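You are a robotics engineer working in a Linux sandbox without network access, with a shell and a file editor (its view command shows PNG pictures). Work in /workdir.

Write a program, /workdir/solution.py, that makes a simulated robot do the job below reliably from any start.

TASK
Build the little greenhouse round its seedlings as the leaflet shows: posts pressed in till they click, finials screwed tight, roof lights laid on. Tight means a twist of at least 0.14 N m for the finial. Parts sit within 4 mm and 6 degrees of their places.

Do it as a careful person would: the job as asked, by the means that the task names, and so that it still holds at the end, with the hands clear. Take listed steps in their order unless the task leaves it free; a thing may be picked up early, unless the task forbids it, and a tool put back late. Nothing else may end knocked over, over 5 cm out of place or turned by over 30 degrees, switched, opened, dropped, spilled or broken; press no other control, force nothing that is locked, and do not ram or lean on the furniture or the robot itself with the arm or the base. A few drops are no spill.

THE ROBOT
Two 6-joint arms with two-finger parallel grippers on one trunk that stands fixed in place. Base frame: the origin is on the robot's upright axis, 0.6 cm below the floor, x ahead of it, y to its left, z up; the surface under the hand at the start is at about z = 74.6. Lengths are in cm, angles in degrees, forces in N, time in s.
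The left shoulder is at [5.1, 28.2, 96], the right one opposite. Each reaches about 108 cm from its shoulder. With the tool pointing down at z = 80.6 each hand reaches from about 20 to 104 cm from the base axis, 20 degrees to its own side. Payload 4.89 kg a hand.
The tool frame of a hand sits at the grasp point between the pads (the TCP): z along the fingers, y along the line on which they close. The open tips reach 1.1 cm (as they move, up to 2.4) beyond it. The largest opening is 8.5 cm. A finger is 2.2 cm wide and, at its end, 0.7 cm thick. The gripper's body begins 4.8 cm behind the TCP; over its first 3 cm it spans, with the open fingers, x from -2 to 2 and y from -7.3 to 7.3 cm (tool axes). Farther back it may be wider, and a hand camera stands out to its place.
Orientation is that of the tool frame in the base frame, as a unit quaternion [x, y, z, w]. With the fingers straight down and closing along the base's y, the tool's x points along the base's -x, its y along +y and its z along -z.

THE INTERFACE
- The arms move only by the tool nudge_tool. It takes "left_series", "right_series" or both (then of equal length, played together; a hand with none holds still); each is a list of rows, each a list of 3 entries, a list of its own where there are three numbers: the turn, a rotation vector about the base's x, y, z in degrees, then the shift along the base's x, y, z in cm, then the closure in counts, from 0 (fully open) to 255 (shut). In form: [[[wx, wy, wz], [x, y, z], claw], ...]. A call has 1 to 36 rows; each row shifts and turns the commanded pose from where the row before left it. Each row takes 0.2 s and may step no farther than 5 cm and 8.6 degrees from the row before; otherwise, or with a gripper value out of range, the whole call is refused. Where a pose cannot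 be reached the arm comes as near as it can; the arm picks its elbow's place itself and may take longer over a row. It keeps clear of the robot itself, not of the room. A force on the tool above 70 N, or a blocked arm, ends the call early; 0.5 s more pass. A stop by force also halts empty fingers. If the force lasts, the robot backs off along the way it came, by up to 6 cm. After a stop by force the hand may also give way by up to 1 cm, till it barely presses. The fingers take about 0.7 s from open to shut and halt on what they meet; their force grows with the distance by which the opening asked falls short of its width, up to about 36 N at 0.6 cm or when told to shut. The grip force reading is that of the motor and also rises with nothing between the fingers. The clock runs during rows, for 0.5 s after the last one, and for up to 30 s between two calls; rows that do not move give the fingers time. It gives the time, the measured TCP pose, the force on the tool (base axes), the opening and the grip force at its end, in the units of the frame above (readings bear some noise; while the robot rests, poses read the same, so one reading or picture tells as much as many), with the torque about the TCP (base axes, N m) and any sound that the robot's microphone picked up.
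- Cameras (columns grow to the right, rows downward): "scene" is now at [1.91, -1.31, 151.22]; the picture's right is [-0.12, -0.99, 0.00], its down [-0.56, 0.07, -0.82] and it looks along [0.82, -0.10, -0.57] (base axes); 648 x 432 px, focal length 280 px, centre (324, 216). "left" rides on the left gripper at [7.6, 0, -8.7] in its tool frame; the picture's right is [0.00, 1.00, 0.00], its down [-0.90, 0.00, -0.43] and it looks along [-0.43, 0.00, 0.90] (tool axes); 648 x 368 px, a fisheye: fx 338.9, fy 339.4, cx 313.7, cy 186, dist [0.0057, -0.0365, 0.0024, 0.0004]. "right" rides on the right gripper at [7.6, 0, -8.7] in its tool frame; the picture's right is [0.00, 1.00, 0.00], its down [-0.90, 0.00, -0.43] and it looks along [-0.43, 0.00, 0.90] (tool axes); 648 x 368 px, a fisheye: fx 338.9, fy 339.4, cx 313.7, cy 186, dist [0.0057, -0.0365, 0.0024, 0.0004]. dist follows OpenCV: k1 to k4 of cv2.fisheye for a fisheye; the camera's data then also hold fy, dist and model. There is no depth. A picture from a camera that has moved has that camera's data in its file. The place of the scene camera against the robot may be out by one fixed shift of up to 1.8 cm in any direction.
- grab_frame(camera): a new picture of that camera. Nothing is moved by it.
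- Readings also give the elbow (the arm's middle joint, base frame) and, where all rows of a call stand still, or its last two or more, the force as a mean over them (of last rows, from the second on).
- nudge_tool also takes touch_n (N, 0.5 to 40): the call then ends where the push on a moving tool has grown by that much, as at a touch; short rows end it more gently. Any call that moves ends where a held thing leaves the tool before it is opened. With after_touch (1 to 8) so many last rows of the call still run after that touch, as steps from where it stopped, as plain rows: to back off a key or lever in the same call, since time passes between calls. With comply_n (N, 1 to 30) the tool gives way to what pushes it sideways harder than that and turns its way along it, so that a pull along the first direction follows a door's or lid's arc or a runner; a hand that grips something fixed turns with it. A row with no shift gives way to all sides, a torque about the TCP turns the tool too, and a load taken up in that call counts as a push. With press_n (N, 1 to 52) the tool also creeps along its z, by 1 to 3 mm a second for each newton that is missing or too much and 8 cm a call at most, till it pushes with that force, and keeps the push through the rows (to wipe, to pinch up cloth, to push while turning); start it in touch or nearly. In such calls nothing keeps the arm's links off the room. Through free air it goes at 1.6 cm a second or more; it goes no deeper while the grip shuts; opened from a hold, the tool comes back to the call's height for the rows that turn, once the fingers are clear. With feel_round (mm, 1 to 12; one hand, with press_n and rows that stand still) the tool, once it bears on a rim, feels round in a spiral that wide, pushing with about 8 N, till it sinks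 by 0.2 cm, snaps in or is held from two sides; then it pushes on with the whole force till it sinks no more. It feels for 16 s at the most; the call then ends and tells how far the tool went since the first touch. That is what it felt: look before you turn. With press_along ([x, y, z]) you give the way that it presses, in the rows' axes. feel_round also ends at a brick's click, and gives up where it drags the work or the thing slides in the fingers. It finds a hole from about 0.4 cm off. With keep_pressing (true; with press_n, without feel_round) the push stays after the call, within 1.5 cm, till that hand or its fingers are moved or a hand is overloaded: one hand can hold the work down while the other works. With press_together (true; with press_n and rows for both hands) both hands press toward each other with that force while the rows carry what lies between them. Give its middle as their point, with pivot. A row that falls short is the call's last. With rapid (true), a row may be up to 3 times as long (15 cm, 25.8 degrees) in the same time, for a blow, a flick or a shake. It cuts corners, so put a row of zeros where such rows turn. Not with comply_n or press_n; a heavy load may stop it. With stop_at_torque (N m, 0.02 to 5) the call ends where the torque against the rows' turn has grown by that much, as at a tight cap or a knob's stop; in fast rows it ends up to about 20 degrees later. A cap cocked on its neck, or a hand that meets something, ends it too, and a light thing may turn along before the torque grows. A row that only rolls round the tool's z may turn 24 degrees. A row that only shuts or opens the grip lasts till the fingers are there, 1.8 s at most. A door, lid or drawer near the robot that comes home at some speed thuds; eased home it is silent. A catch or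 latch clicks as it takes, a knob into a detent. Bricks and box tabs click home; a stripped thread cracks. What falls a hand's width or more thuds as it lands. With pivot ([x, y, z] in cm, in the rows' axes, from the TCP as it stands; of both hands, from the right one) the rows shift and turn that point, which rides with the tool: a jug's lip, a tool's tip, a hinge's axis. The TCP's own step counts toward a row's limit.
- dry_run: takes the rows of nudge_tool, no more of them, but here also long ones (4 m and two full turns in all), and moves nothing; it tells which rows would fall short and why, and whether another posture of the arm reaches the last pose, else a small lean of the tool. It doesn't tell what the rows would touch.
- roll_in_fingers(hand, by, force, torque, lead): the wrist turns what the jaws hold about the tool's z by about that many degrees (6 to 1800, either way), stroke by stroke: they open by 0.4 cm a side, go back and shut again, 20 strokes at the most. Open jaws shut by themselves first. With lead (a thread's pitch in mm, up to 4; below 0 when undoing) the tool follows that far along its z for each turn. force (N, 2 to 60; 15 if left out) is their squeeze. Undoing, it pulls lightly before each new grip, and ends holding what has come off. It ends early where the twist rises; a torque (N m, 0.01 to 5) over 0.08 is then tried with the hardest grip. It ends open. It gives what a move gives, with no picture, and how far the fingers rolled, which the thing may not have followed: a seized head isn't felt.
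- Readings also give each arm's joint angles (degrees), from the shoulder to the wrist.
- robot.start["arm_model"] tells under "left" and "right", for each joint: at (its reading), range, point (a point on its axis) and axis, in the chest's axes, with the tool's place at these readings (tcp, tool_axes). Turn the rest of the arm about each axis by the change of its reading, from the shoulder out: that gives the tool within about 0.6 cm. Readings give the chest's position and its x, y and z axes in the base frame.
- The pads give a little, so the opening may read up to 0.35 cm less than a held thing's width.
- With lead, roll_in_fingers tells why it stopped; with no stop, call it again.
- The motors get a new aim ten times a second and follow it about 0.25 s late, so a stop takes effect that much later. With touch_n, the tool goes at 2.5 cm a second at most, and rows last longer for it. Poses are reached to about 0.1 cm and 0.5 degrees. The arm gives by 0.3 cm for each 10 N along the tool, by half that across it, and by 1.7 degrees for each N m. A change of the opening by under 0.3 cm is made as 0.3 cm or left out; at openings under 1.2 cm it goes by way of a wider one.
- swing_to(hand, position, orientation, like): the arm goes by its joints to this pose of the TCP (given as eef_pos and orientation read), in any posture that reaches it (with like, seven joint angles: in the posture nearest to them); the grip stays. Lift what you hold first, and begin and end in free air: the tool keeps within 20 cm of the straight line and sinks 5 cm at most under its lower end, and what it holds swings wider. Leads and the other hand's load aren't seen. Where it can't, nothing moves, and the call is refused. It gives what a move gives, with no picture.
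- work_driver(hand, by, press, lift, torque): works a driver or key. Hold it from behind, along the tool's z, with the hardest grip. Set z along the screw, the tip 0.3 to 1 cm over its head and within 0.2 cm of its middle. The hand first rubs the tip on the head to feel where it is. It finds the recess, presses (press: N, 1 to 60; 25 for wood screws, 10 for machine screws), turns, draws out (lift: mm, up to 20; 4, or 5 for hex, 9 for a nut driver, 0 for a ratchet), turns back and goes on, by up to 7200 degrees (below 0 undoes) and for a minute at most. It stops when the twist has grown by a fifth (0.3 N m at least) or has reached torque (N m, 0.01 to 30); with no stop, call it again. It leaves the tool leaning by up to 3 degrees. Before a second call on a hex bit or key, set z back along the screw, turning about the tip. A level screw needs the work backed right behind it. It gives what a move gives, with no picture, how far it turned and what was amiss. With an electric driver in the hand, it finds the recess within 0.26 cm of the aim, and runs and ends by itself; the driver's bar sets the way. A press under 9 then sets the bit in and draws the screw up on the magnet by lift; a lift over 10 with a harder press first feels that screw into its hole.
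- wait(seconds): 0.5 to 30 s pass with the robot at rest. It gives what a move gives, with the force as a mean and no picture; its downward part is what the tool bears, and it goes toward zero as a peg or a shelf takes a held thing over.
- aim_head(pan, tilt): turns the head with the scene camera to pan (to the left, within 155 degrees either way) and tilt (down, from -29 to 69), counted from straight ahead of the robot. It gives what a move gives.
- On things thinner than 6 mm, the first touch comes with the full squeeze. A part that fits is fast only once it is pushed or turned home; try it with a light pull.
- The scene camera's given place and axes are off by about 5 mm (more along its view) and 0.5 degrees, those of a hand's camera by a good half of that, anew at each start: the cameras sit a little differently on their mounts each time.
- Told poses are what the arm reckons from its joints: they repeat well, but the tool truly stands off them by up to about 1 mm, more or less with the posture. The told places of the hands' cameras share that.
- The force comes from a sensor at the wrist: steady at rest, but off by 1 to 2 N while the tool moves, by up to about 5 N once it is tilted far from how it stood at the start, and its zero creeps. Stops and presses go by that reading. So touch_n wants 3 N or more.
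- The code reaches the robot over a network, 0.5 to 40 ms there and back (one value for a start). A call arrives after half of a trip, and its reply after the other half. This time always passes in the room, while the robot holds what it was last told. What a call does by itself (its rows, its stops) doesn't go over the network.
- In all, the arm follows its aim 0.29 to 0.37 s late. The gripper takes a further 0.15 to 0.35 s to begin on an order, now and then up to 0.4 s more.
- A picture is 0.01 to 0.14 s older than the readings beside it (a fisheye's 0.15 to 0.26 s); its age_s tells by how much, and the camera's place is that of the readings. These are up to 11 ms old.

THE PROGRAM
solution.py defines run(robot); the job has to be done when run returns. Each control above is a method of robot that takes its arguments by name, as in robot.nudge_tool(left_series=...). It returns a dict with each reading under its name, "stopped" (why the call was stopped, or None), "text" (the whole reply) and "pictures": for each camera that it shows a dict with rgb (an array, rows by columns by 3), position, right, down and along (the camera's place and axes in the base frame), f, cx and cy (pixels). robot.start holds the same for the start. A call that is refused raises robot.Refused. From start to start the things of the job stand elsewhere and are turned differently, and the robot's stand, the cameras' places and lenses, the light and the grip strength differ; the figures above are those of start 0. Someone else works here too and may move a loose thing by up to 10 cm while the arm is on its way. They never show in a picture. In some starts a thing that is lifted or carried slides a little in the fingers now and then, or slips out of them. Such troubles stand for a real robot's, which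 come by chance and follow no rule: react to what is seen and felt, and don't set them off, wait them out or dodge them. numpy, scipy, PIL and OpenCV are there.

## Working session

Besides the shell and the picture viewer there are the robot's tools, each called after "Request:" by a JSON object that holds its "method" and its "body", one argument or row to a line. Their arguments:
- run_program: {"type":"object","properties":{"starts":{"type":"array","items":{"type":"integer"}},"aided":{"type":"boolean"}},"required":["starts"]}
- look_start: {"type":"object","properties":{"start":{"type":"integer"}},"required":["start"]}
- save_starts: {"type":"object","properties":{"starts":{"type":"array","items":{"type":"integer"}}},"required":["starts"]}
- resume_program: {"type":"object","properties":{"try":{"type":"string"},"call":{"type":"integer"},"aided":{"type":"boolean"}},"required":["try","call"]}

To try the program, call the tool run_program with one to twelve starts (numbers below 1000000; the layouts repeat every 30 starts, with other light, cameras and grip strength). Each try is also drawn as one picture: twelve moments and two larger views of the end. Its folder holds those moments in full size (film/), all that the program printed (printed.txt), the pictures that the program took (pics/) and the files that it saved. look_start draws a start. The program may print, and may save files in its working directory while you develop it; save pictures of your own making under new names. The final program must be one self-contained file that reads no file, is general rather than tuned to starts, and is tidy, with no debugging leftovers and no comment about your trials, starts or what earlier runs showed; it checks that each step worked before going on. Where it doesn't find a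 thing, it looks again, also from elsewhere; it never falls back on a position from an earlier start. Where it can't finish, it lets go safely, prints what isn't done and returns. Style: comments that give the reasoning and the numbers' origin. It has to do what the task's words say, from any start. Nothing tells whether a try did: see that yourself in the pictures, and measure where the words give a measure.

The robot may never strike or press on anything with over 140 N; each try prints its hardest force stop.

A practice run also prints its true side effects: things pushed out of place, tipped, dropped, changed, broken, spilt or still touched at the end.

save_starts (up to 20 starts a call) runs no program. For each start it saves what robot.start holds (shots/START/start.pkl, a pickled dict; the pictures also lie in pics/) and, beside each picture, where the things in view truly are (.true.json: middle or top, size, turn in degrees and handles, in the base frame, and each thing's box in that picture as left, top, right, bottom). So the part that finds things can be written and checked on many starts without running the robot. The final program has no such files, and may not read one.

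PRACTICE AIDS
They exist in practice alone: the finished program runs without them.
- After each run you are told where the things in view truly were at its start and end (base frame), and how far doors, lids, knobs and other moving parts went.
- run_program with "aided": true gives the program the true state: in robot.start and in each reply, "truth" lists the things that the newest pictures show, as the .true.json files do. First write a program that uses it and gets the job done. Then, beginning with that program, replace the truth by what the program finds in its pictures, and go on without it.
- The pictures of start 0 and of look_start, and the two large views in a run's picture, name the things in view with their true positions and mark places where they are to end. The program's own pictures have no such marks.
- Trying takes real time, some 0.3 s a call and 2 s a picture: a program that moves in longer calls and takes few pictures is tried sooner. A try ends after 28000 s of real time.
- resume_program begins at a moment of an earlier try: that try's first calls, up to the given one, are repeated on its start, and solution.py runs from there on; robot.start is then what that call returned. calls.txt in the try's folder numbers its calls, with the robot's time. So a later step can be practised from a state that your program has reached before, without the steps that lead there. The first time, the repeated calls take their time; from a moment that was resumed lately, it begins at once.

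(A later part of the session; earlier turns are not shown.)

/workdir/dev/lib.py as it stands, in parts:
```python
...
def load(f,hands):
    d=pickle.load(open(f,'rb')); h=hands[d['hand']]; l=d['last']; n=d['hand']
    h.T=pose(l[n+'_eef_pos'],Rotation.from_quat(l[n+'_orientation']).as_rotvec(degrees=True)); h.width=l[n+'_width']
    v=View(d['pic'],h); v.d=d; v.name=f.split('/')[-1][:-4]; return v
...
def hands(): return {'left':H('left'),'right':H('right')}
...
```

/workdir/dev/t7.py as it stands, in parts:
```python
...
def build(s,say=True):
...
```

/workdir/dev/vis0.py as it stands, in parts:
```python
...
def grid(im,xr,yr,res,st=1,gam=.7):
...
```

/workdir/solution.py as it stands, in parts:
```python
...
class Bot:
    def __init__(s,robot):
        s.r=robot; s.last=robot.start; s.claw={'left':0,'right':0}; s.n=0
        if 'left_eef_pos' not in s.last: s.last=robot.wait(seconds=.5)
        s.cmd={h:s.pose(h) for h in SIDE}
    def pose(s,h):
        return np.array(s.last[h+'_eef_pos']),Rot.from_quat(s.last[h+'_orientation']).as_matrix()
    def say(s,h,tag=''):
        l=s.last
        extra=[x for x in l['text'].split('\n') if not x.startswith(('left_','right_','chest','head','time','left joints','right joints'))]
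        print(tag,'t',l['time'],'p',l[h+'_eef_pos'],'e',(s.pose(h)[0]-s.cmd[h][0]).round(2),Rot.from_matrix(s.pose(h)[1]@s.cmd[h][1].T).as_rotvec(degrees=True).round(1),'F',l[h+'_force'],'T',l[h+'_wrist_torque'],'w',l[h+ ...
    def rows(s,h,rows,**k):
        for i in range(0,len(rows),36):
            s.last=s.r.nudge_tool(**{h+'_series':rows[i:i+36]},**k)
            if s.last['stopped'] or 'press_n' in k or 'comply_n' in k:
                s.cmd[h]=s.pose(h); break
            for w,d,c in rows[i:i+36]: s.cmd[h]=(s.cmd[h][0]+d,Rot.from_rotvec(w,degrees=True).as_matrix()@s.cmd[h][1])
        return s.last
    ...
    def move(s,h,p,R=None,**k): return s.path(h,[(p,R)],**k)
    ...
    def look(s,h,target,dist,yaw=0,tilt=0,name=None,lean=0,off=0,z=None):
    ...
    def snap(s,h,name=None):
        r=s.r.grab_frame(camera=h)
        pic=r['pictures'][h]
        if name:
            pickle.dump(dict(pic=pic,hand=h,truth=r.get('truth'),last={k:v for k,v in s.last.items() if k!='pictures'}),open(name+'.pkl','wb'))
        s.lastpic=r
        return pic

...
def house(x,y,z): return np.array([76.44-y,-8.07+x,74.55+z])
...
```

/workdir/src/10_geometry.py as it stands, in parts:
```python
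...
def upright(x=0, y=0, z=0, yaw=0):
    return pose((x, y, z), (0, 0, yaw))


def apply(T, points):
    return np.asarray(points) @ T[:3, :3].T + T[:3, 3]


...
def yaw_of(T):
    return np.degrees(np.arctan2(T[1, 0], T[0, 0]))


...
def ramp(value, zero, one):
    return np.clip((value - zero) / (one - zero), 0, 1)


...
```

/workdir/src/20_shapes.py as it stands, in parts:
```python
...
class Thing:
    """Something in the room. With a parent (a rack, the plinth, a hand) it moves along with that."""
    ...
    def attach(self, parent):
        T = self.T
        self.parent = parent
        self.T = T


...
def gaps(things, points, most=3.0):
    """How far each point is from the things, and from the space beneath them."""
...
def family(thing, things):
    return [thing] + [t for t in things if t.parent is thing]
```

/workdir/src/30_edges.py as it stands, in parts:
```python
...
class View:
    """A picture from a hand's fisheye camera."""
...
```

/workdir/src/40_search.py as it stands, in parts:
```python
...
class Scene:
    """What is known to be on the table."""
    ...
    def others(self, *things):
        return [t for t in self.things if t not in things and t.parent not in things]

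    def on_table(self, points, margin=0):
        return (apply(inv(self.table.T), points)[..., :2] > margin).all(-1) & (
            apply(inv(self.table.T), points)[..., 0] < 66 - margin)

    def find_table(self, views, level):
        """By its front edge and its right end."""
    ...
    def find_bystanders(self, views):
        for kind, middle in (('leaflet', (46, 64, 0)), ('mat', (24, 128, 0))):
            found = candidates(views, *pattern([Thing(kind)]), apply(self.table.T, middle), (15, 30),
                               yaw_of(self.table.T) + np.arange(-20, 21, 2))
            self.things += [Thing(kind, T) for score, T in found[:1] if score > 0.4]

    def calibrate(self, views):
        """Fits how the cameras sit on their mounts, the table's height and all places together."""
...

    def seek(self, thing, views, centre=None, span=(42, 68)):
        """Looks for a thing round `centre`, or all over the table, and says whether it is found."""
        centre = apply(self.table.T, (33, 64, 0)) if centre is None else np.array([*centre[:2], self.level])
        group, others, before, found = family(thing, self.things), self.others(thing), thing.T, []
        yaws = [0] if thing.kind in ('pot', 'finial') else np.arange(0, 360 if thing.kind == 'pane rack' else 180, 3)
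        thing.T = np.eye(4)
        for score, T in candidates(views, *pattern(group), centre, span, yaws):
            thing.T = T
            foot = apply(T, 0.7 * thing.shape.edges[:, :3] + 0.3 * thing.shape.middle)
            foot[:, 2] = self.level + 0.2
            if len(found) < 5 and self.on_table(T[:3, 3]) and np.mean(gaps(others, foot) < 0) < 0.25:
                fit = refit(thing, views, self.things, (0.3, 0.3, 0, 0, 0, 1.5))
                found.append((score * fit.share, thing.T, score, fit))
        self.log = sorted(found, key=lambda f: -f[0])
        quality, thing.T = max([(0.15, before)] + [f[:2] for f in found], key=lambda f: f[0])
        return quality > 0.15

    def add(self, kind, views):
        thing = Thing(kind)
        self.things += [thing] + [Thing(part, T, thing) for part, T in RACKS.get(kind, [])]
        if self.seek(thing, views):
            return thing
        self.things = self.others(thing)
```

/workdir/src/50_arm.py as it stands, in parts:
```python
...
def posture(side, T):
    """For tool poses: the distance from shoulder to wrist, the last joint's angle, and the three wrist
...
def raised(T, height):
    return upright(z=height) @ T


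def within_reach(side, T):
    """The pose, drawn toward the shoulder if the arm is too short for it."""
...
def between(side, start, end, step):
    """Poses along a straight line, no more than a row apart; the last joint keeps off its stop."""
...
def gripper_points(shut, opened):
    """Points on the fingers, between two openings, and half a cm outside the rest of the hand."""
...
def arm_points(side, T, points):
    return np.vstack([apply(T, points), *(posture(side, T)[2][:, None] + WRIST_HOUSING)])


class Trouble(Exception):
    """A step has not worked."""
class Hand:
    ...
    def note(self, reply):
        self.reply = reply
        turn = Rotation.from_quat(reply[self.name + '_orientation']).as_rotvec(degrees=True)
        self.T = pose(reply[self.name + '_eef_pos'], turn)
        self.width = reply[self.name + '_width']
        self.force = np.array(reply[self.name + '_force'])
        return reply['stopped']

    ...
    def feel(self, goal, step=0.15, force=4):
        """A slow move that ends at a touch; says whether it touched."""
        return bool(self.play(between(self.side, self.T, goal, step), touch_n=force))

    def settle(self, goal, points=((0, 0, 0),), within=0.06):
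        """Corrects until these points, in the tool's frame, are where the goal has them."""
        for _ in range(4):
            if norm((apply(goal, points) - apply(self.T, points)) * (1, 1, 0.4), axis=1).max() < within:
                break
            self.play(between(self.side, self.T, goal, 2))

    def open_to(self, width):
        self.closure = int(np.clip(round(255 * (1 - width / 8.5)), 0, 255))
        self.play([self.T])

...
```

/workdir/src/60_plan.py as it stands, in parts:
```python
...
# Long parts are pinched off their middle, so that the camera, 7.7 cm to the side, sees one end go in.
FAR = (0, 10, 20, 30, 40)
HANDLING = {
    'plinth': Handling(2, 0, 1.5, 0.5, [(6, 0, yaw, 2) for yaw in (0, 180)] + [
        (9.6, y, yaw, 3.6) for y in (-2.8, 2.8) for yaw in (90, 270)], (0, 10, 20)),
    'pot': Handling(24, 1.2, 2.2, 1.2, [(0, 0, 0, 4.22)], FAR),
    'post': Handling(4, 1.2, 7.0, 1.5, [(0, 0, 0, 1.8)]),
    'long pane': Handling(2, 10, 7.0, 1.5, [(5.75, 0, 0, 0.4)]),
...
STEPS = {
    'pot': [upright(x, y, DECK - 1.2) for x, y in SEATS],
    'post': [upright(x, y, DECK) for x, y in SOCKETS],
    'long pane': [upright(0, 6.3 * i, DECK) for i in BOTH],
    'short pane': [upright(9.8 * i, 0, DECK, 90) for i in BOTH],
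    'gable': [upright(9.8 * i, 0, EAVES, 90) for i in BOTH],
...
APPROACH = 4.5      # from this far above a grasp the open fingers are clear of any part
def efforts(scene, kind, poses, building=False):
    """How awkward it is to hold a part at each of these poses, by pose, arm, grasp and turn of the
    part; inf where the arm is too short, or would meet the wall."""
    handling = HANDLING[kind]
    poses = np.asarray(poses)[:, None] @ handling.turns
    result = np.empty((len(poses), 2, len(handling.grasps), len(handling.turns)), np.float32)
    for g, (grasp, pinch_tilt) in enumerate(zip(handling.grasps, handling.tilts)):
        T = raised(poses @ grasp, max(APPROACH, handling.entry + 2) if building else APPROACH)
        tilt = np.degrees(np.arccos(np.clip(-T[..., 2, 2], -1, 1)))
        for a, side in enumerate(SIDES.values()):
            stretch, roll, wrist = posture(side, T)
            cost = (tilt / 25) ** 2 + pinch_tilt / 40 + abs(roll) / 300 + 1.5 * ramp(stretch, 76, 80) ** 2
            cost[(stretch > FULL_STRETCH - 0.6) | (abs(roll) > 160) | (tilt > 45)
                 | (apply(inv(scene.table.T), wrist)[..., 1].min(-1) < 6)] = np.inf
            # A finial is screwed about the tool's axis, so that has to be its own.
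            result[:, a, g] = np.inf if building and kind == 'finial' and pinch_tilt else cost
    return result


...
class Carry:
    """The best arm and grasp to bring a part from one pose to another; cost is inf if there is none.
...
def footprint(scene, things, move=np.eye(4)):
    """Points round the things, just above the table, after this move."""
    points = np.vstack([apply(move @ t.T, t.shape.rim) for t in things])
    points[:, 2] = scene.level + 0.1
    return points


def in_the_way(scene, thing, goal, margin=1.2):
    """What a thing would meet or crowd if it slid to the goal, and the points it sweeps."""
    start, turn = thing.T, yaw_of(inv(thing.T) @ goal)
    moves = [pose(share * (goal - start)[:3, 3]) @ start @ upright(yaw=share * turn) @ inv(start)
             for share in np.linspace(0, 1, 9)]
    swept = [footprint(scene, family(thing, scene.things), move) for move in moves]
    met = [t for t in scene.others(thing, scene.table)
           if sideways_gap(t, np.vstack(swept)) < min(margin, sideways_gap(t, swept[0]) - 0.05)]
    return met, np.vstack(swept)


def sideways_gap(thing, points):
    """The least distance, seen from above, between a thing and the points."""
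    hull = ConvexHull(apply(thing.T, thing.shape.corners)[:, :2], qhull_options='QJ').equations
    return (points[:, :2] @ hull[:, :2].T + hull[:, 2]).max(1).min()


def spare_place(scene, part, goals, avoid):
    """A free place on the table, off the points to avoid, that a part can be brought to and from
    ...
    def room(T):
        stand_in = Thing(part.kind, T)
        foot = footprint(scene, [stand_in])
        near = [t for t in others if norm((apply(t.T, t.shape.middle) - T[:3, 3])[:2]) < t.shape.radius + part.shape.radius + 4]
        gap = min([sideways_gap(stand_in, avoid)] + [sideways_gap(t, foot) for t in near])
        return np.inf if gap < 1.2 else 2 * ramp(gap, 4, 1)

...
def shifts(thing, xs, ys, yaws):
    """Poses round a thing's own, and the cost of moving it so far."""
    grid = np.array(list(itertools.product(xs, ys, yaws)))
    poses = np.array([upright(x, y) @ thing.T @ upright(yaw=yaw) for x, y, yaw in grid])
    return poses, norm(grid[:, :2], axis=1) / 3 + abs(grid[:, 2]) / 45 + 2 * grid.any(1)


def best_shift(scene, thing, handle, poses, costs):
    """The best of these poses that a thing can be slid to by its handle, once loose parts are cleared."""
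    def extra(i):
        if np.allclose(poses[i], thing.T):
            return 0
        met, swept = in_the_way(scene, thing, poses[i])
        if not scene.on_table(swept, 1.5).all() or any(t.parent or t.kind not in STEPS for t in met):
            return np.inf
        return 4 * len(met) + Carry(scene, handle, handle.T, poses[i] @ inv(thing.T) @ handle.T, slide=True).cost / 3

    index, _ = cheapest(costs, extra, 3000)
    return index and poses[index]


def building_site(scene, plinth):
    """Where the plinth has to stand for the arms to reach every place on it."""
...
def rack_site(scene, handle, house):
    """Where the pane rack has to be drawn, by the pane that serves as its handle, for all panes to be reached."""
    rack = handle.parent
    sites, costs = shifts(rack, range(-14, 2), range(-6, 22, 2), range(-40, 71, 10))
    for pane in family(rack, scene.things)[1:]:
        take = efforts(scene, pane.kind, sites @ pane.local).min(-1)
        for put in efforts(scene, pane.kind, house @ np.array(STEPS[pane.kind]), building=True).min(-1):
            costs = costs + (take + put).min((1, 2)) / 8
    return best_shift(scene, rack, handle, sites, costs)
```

```bash
cd /workdir && python - <<'E'
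s=open('src/60_plan.py').read()
s=s.replace("FAR = (0, 10, 20, 30, 40)","FAR = (0, 10, 20, 30, 40, 50)").replace("(tilt > 45)","(tilt > 51)")
a=s.index("def in_the_way"); b=s.index("def sideways_gap")
s=s[:a]+'''def in_the_way(scene, thing, goal):
    """What a thing would meet if it slid to the goal, or leave without room for the fingers, and the
    points that it sweeps."""
    start, turn = thing.T, yaw_of(inv(thing.T) @ goal)
    moves = [pose(share * (goal - start)[:3, 3]) @ start @ upright(yaw=share * turn) @ inv(start)
             for share in np.linspace(0, 1, 9)]
    swept = [footprint(scene, family(thing, scene.things), move) for move in moves]
    met = []
    for other in scene.others(thing, scene.table):
        before, least, after = (sideways_gap(other, points) for points in (swept[0], np.vstack(swept), swept[-1]))
        loose = other.kind in STEPS and not other.parent
        if least < min(1, before - 0.05) or loose and after < min(3.2, before - 0.05):
            met.append(other)
    return met, np.vstack(swept)


'''+s[b:]
s=s.replace("return np.inf if gap < 1.2 else 2 * ramp(gap, 4, 1)","return np.inf if gap < 2.5 else 2 * ramp(gap, 5, 2.5)")
s=s.replace("return poses, norm(grid[:, :2], axis=1) / 3 + abs(grid[:, 2]) / 45 + 2 * grid.any(1)","return poses, norm(grid[:, :2], axis=1) / 3 + abs(grid[:, 2]) / 20 + 2 * grid.any(1)")
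s=s.replace("def best_shift(scene, thing, handle, poses, costs):","def best_shift(scene, thing, handle, poses, costs, serves=lambda: True):")
s=s.replace('''        if np.allclose(poses[i], thing.T):
            return 0
        met, swept = in_the_way(scene, thing, poses[i])
        if not scene.on_table(swept, 1.5).all() or any(t.parent or t.kind not in STEPS for t in met):
            return np.inf
        return 4 * len(met) + Carry(scene, handle, handle.T, poses[i] @ inv(thing.T) @ handle.T, slide=True).cost / 3
''','''        start, cost = thing.T, 0
        if not np.allclose(poses[i], start):
            met, swept = in_the_way(scene, thing, poses[i])
            if not scene.on_table(swept, 1.5).all() or any(t.parent or t.kind not in STEPS for t in met):
                return np.inf
            cost = 4 * len(met) + Carry(scene, handle, handle.T, poses[i] @ inv(start) @ handle.T, slide=True).cost / 3
        thing.T = poses[i]
        good = cost < np.inf and serves()
        thing.T = start
        return cost if good else np.inf
''')
a=s.index("    for pane in family(rack")
s=s[:a]+'''    jobs = [(pane, house @ place) for pane in family(rack, scene.things)[1:] for place in STEPS[pane.kind]]
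    for pane, place in jobs:
        take = efforts(scene, pane.kind, sites @ pane.local).min(-1)
        costs = costs + (take + efforts(scene, pane.kind, [place], building=True).min(-1)).min((1, 2)) / len(jobs)
    return best_shift(scene, rack, handle, sites, costs,
                      lambda: all(Carry(scene, pane, pane.T, place, building=True).cost < np.inf for pane, place in jobs[::-1]))

'''
open('src/60_plan.py','w').write(s)
s=open('src/40_search.py').read()
s=s.replace("def seek(self, thing, views, centre=None, span=(42, 68)):","def seek(self, thing, views, centre=None, span=(42, 68), height=0):").replace("(0.3, 0.3, 0, 0, 0, 1.5)","(0.3, 0.3, height, 0, 0, 1.5)")
s=s.replace("def add(self, kind, views):","def add(self, kind, views, height=0):").replace("if self.seek(thing, views):","if self.seek(thing, views, height=height):")
open('src/40_search.py','w').write(s)
E
cat > src/70_job.py <<'E'

# ---------------------------------------------------------------- the job

KIT = ['beam', 'pane rack', 'post rack'] + 2 * ['gable'] + 2 * ['roof light'] + 5 * ['pot'] + 2 * ['finial']


class Builder:
    def __init__(self, robot):
        self.robot, self.scene = robot, Scene()
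        self.hands = {name: Hand(robot, name) for name in SIDES}
        self.busy, self.house = None, None

    # ---- getting about

    def travel(self, hand, goal):
        """Goes up, across and down, as low as leaves 2 cm round the hand and its load."""
        points = gripper_points(hand.width, max(hand.width, 8.5 * (1 - hand.closure / 255)))
        if hand.load:
            points = np.vstack([points, apply(hand.load.local, hand.load.shape.rim)])
        things, start, goal = self.scene.others(hand), hand.T, within_reach(hand.side, goal)

        def room(T):
            return gaps(things, arm_points(hand.side, T, points)).min()

        best = -np.inf, None
        for rise, back in sorted(itertools.product(range(0, 27, 3), (0, 8, 16)), key=sum):
            top = min(start[2, 3], goal[2, 3]) + rise
            ends = [within_reach(hand.side, raised(T, max(0, top - T[2, 3]))) for T in (start, goal)]
            way = [ends[0], *[upright(-back) @ T for T in ends if back], ends[1]]
            least = min(room(T) for a, b in zip(way, way[1:]) for T in between(hand.side, a, b, 2))
            best = max(best, (least, way), key=lambda b: b[0])
            if least > 2:
                break
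        if best[0] < 0.1:
            raise Trouble('there is no free way')
        hand.move(*best[1], goal)

    def park(self, hand):
        self.travel(hand, upright(38, 32 * hand.side, 106) @ DOWN)

    def use(self, name):
        """The hand of that name, with the other one out of its way."""
        if self.busy != name:
            self.park(self.hands['left' if name == 'right' else 'right'])
            self.busy = name
        return self.hands[name]

    def look_at(self, target, distance=44, name=None):
        hand = self.use(name or ('left' if target[1] > 0 else 'right'))
        for tilt in range(0, 41, 5):
            # The part of the picture that the fingers leave free is centred 14 degrees off the tool's axis.
            T = pose(target, (0, -tilt, 0)) @ DOWN @ pose((0.24 * distance - 7.7, 0, 8.6 - 0.97 * distance))
            while apply(inv(self.scene.table.T), posture(hand.side, T)[2])[:, 1].min() < 8:
                T = upright(y=1) @ T
            if posture(hand.side, T)[0] < 79:
                break
        hand.closure = 0
        self.travel(hand, T)
        return hand.look()

    # ---- finding the things

    def look_all_over(self):
        rounds = {'right': ((14, 26), (42, 26), (40, 58), (16, 58)), 'left': ((14, 98), (38, 98), (38, 66), (16, 66))}
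        return [self.look_at(apply(self.scene.table.T, (x, y, 0)), name=name) for name in rounds for x, y in rounds[name]]

    def survey(self):
        scene, views = self.scene, []
        for x, y in ((60, 22), (52, 28), (70, 20)):
            for hand in self.hands.values():
                hand.move(raised(hand.T, max(0, 104 - hand.T[2, 3])), upright(x, y * hand.side, 110) @ DOWN)
                views.append(hand.look())
            if scene.find_table(views, 74.6):
                break
        else:
            raise Trouble('the table is not seen')
        views += self.look_all_over()
        self.house = scene.add('plinth', views, height=0.8)
        if not self.house:
            raise Trouble('the plinth is not seen')
        scene.find_table(views, self.house.T[2, 3])
        scene.calibrate(views)
        scene.find_bystanders(views)
        for kind in KIT:
            scene.add(kind, views)
        scene.calibrate(views)

    def track(self, thing, view):
        """Measures a standing thing again in a close view; says whether it is still about there."""
        before = thing.T
        for spread in (0.15, 0.6):
            fit = refit(thing, [view], self.scene.things, (spread, spread, 0.05 * (thing is self.house), 0, 0, 5 * spread))
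            if fit.share > 0.45:
                return True
            thing.T = before
        return False

    def find_again(self, thing):
        views = []
        for dx, dy in ((0, 0), (-9, 6), (9, -6)):
            views.append(self.look_at(np.array([*thing.T[:2, 3], self.scene.level]) + (dx, dy, 0), name=self.busy))
            if len(views) > 1 and self.scene.seek(thing, views, thing.T[:3, 3], (14, 14)):
                return
        if not self.scene.seek(thing, self.look_all_over()):
            raise Trouble(f'a {thing.kind} is not seen')

    # ---- handling

    def grasp(self, part, carry):
        """Shuts the fingers on a part; returns the hand, or None if the part has been moved."""
        hand, base, before = self.use(carry.arm), part.parent or part, part.T
        grasp = carry.take_turn @ carry.grasp
        hand.closure = round(255 * (1 - (carry.width + 1.4) / 8.5))
        self.travel(hand, raised(part.T @ grasp, 8))
        view = hand.look()
        if not self.track(base, view):
            self.find_again(base)
            return None
        if base is not part:
            refit(part, [view], self.scene.things, (0.15, 0.08, 0, 0.5, 0.5, 1))
        if norm((part.T @ grasp - before @ grasp)[:3, 3]) > 0.8:
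            return None
        goal = part.T @ grasp
        hand.move(raised(goal, APPROACH))
        hand.settle(raised(goal, APPROACH), within=0.12)
        if hand.feel(goal, 0.4) and (hand.T - goal)[2, 3] > 0.4:
            hand.move(raised(hand.T, 4))
            raise Trouble(f'the fingers meet something above the {part.kind}')
        hand.settle(goal, within=0.08)
        hand.open_to(0)
        if abs(hand.width - carry.width) > min(0.35, carry.width / 2):
            hand.open_to(hand.width + 1.4)
            hand.move(raised(hand.T, APPROACH))
            raise Trouble(f'the fingers have missed the {part.kind}')
        return hand

    def pick_up(self, part, carry):
        hand = self.grasp(part, carry)
        if hand:
            part.T = part.T @ carry.take_turn
            part.attach(hand)
            hand.load = part
            hand.move(raised(hand.T, APPROACH), step=1.5)
        return hand

    def let_go(self, hand, parent=None):
        if hand.load:
            hand.load.attach(parent)
        hand.load = None
        hand.open_to(hand.width + 1)
        hand.move(within_reach(hand.side, raised(hand.T, APPROACH)), step=1.5)

    def measure(self, hand):
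        """One picture shows both the house and the held part, so the camera's errors drop out."""
        view, part = hand.look(), hand.load
        pinch = hand.T @ upright(z=1.3)
        refit(part, [view], self.scene.things, (0.1, 0.05, 0.1, 0.2, 1, 0.2), pinch)
        if not self.track(self.house, view):
            raise Trouble('the house is not where it was')

    def insert(self, hand, place):
        part = hand.load
        entry = HANDLING[part.kind].entry

        def goal(height):
            return within_reach(hand.side, raised(self.house.T @ place, height) @ inv(part.local))

        def height():
            return (part.T - self.house.T @ place)[2, 3]

        self.travel(hand, goal(entry + 3))
        self.measure(hand)
        for attempt in range(3):
            hand.move(goal(entry + 0.6), step=1.5)
            self.measure(hand)
            foot = apply(part.local, part.shape.corners[part.shape.corners[:, 2] < 0.1])
            hand.settle(goal(entry + 0.4), foot)
            hand.feel(goal(entry - 0.6)) or hand.feel(goal(min(0.5, entry - 0.7)), 0.5) or hand.feel(goal(-0.5))
            print('height', height())
            if height() < 0.35:
                break
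        else:
            raise Trouble(f'the {part.kind} does not go in')
        if part.kind == 'post':
            for force in (22, 40):
                hand.feel(raised(hand.T, -3), 0.25, force)
                if 'snap' in str(hand.reply.get('heard')):
                    break
        if part.kind == 'finial':
            hand.note(self.robot.roll_in_fingers(hand=hand.name, by=1800, force=20, torque=0.2, lead=1))
            hand.closure = round(255 * (1 - hand.width / 8.5))
        self.let_go(hand, self.house)
        part.local = place

    def set_down(self, part, spot):
        hand = None
        while not hand:
            carry = Carry(self.scene, part, part.T, spot, busy=self.busy)
            hand = self.pick_up(part, carry)
        goal = spot @ carry.put_turn @ inv(part.local)
        self.travel(hand, raised(goal, 3))
        hand.feel(raised(goal, 0.5), 0.5) or hand.feel(raised(goal, -0.5))
        self.let_go(hand)
        part.T = spot

    def slide(self, thing, handle, site):
        met, swept = in_the_way(self.scene, thing, site)
        for part in met:
            self.set_down(part, spare_place(self.scene, part, self.house.T @ np.array(STEPS[part.kind]) if thing is not self.house else site @ np.array(STEPS[part.kind]), swept))
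        hand = None
        while not hand:
            carry = Carry(self.scene, handle, handle.T, site @ inv(thing.T) @ handle.T, slide=True, busy=self.busy)
            hand = self.grasp(handle, carry)
        thing.attach(hand)
        hand.load = thing
        hand.feel(site @ inv(thing.local), 0.5, 15)
        self.let_go(hand)

    def install(self, kind, place):
        hand = None
        while not hand:
            parts = [t for t in self.scene.things if t.kind == kind and t.parent is not self.house]
            carry, part = min(((Carry(self.scene, t, t.T, self.house.T @ place, building=True, busy=self.busy), t)
                               for t in parts), key=lambda c: c[0].cost)
            if carry.cost == np.inf:
                self.set_down(part, spare_place(self.scene, part, [self.house.T @ place], footprint(self.scene, [self.house])))
                continue
            hand = self.pick_up(part, carry)
        self.insert(hand, place @ carry.put_turn)

E
cat > dev/wrap.py <<'E'

# ================= development wrapper (not part of the final program)
import pickle as _pk, base64 as _b64, time as _time, zlib as _z
np.set_printoptions(precision=2,suppress=True,linewidth=200)
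_LOG=open('log.txt','w')
def log(*a): print(*a,file=_LOG,flush=True)
class Spy:
    def __init__(s,robot,n=0):
        s._r=robot; s.Refused=robot.Refused; s.n=n; s.start=robot.start; s._f=open('calls.pkl','wb')
        if 'left_eef_pos' not in s.start: s.start=s.wait(seconds=.5)
        _pk.dump(('start',{},{k:v for k,v in s.start.items() if k!='pictures'}),s._f)
    def __getattr__(s,name):
        def call(**k):
            r=getattr(s._r,name)(**k); s.n+=1; q=dict(r)
            if name=='grab_frame':
                p=dict(r['pictures'][k['camera']]); p['rgb']=cv2.imencode('.png',p['rgb'])[1]; q['pictures']={k['camera']:p}
                r['pictures'][k['camera']]['n']=s.n; log(s.n,'look',k['camera'])
            else:
                q.pop('pictures',None)
                h=k.get('hand') or ('left' if 'left_series' in k else 'right'); rows=k.get(h+'_series',[])
                extra=[x[:150].replace("the force on the tool changed by as much as was asked; the commanded pose now lies on the row's line, as far along as the tool got"[:100],'TOUCH')[:110] for x in r['text'].split('\n') if not x.startswith(('left_','right_','chest','head','time','left joints','right joints'))]
                log(s.n,name[:5],h[0],len(rows),np.sum([a[1] for a in rows],0) if rows else '',rows[-1][2] if rows else '',{a:b for a,b in k.items() if 'series' not in a and a!='hand'} or '','t',r['time'],'p',r[h+'_eef_pos'],'F',r[h+'_force'],'T',r[h+'_wrist_torque'],'w',r[h+'_width'],*extra)
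            _pk.dump((name,k,q),s._f); s._f.flush()
            return r
        return call
_vi=View.__init__
def _v(self,picture,hand): _vi(self,picture,hand); self.name=str(picture.get('n'))
View.__init__=_v
_refit=refit; _FITS=open('fits.pkl','wb')
def refit(thing,views,things,spread,about=None):
    state=[(t.kind,t.T,things.index(t.parent) if t.parent in things else None) for t in things]
    f=_refit(thing,views,things,spread,about)
    if len(views)==1:
        v=views[0]; log('   fit',v.name,thing.kind,'held' if isinstance(thing.parent,Hand) else '',f.change,'+-',f.doubt,'share %.2f of %d'%(f.share,f.count))
        _pk.dump(dict(n=int(v.name),state=state,index=things.index(thing),spread=spread,about=about,mount=v.hand.mount,hand=v.hand.name,T=v.fingers.T,width=v.hand.width,after=thing.T),_FITS); _FITS.flush()
    return f
def _trace(cls,name):
    fn=getattr(cls,name)
    def w(self,*a,**k):
        log('>>',name,*[x if isinstance(x,str) else x.kind+str(x.T[:3,3]) if isinstance(x,Thing) else '%s|%.0f'%(x[:3,3],yaw_of(x)) if np.shape(x)==(4,4) else '%s tilt %.0f cost %.1f'%(x.arm,np.degrees(np.arccos(-x.grasp[2,2])),x.cost) if isinstance(x,Carry) and x.cost<np.inf else '' for x in a])
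        return fn(self,*a,**k)
    setattr(cls,name,w)
for _n in ('survey','find_again','grasp','insert','set_down','slide','install','let_go'): _trace(Builder,_n)
def checkpoint(b,name):
    th=b.scene.things; up=lambda t: t.parent.name if isinstance(t.parent,Hand) else th.index(t.parent) if t.parent else None
    d=dict(n=b.robot.n,things=[(t.kind,t.local.tolist(),up(t)) for t in th],busy=b.busy,hands={n:(h.mount.tolist(),h.closure) for n,h in b.hands.items()})
    open(f'cp_{b.robot.n}.txt','w').write(repr(d)); log('## checkpoint',b.robot.n,name)
def restore(robot,d):
    b=Builder(Spy(robot,d['n'])); th=b.scene.things=[Thing(k,np.array(T)) for k,T,p in d['things']]; b.scene.table=th[0]; b.house=th[1]; b.busy=d['busy']
    for t,(k,T,p) in zip(th,d['things']):
        if isinstance(p,str): t.parent=b.hands[p]; b.hands[p].load=t
        elif p: t.parent=th[p]
    for n,(m,c) in d['hands'].items(): b.hands[n].mount=np.array(m); b.hands[n].closure=c
    return b
E
cat > dev/build.py <<'E'
import glob,sys
# build.py [main.py [checkpoint]] : final program if no argument
s=''.join(open(f).read() for f in sorted(glob.glob('/workdir/src/*.py')))
if len(sys.argv)>1:
    s+=open('/workdir/dev/wrap.py').read()
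    if len(sys.argv)>2: s+='CP='+open(sys.argv[2]).read()+'\n'
    s+=open(sys.argv[1]).read()
open('/workdir/solution.py','w').write(s.rstrip()+'\n'); compile(s,'s','exec')
E
cat > dev/e1.py <<'E'
def run(robot):
    b=Builder(Spy(robot)); b.survey(); checkpoint(b,'survey')
    for t in b.scene.things: log(t.kind,t.T[:3,3],round(yaw_of(t.T),1))
    site=building_site(b.scene,b.house)
    if not np.allclose(site,b.house.T): b.slide(b.house,b.house,site)
    for k in ('pot','post'):
        checkpoint(b,k)
        for p in STEPS[k]: b.install(k,p)
    checkpoint(b,'panes')
E
python dev/build.py dev/e1.py; (python dev/t9.py > view/t9.txt 2>&1 &)
```

```text
(no output)
```

Request:
{"method": "run_program", "body": {
  "starts": [16]
}}

```text
start 16: the program crashed; ended at 252 s after 152 calls; force stops 0; side effects: gh post2 is still touched; picture: runs/008_start16/film.png
truly, at the start (base frame, cm): greenhouse plinth middle [80.6, 12.5, 75.4], turned -82.0 degrees; potted seedling middle [97.6, 4.3, 77.3], turned 14.0 degrees; potted seedling middle [76.0, -10.0, 77.3], turned 147.0 degrees; potted seedling middle [69.7, -23.4, 77.3], turned -24.0 degrees; potted seedling middle [82.3, -39.8, 77.3], turned 68.0 degrees; potted seedling middle [66.8, -13.0, 77.3], turned -50.0 degrees; long pane middle [94.6, 36.2, 79.7], turned -88.0 degrees; short pane middle [85.6, 35.8, 79.7], turned -88.0 degrees; long pane middle [90.1, 36.0, 79.7], turned -88.0 degrees; short pane middle [81.1, 35.6, 79.7], turned -88.0 degrees; gable middle [61.9, 41.3, 77.5], turned 8.0 degrees; roof light middle [87.4, -19.4, 75.6], turned -87.0 degrees; gable middle [66.9, 37.2, 77.5], turned 6.0 degrees; roof light middle [106.0, -16.3, 75.6], turned -167.0 degrees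; ridge beam middle [63.3, 9.9, 74.7], turned 86.0 degrees; corner post middle [71.1, 45.0, 80.8], turned -79.0 degrees
truly, at the end (base frame, cm): greenhouse plinth middle [80.6, 12.5, 75.4], turned -82.0 degrees; potted seedling middle [76.9, 18.0, 78.5], turned 36.0 degrees; potted seedling middle [84.2, 6.9, 78.5], turned 155.0 degrees; potted seedling middle [78.7, 6.2, 78.5], turned 13.0 degrees; potted seedling middle [82.5, 18.8, 78.5], turned 120.0 degrees; potted seedling middle [80.6, 12.5, 78.5], turned -27.0 degrees; long pane middle [94.6, 36.2, 79.7], turned -88.0 degrees; short pane middle [85.6, 35.8, 79.7], turned -88.0 degrees; long pane middle [90.1, 36.0, 79.7], turned -88.0 degrees; short pane middle [81.1, 35.6, 79.7], turned -88.0 degrees; gable middle [61.9, 41.3, 77.5], turned 8.0 degrees; roof light middle [87.4, -19.4, 75.6], turned -87.0 degrees; gable middle [66.9, 37.2, 77.5], turned 6.0 degrees; roof light middle [106.0, -16.3, 75.6], turned -167.0 degrees; ridge beam middle [63.3, 9.9, 74.7], turned 86.0 degrees; corner post middle [71.1, 45.0, 80.8], turned -79.0 degrees
height -0.03460044966084297
height 0.02957578813401085
height 0.0986721582683856
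height -0.019951833854918277
height -0.03820320114580511
height -0.0348583056441214
height 1.1894656917476567
height 1.1738717313913298
height 1.204157150014126
Traceback (most recent call last):
  File "solution.py", line 1208, in run
    for p in STEPS[k]: b.install(k,p)
                       ~~~~~~~~~^^^^^
  File "solution.py", line 1187, in w
    return fn(self,*a,**k)
  File "solution.py", line 1145, in install
    self.insert(hand, place @ carry.put_turn)
    ~~~~~~~~~~~^^^^^^^^^^^^^^^^^^^^^^^^^^^^^^
  File "solution.py", line 1187, in w
    return fn(self,*a,**k)
  File "solution.py", line 1099, in insert
    raise Trouble(f'the {part.kind} does not go in')
<run_path>.Trouble: the post does not go in
```

```bash
cd /workdir && wc -l src/*.py dev/*.py
```

```text
    13 src/00_head.py
    98 src/10_geometry.py
   130 src/20_shapes.py
   153 src/30_edges.py
   156 src/40_search.py
   133 src/50_arm.py
   233 src/60_plan.py
   230 src/70_job.py
    37 dev/base0.py
    83 dev/base1.py
    97 dev/base2.py
     8 dev/build.py
    13 dev/crop.py
     9 dev/e1.py
    39 dev/kin0.py
    76 dev/lib.py
    19 dev/m1.py
    17 dev/m2.py
    44 dev/m3.py
    13 dev/m4.py
    14 dev/mont.py
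    17 dev/s0.py
    16 dev/t1.py
    39 dev/t2.py
    10 dev/t3.py
    25 dev/t4.py
    14 dev/t5.py
    10 dev/t6.py
    20 dev/t7.py
    14 dev/t8.py
    34 dev/t9.py
    18 dev/truth.py
    85 dev/vis0.py
    54 dev/wrap.py
  1971 total
```

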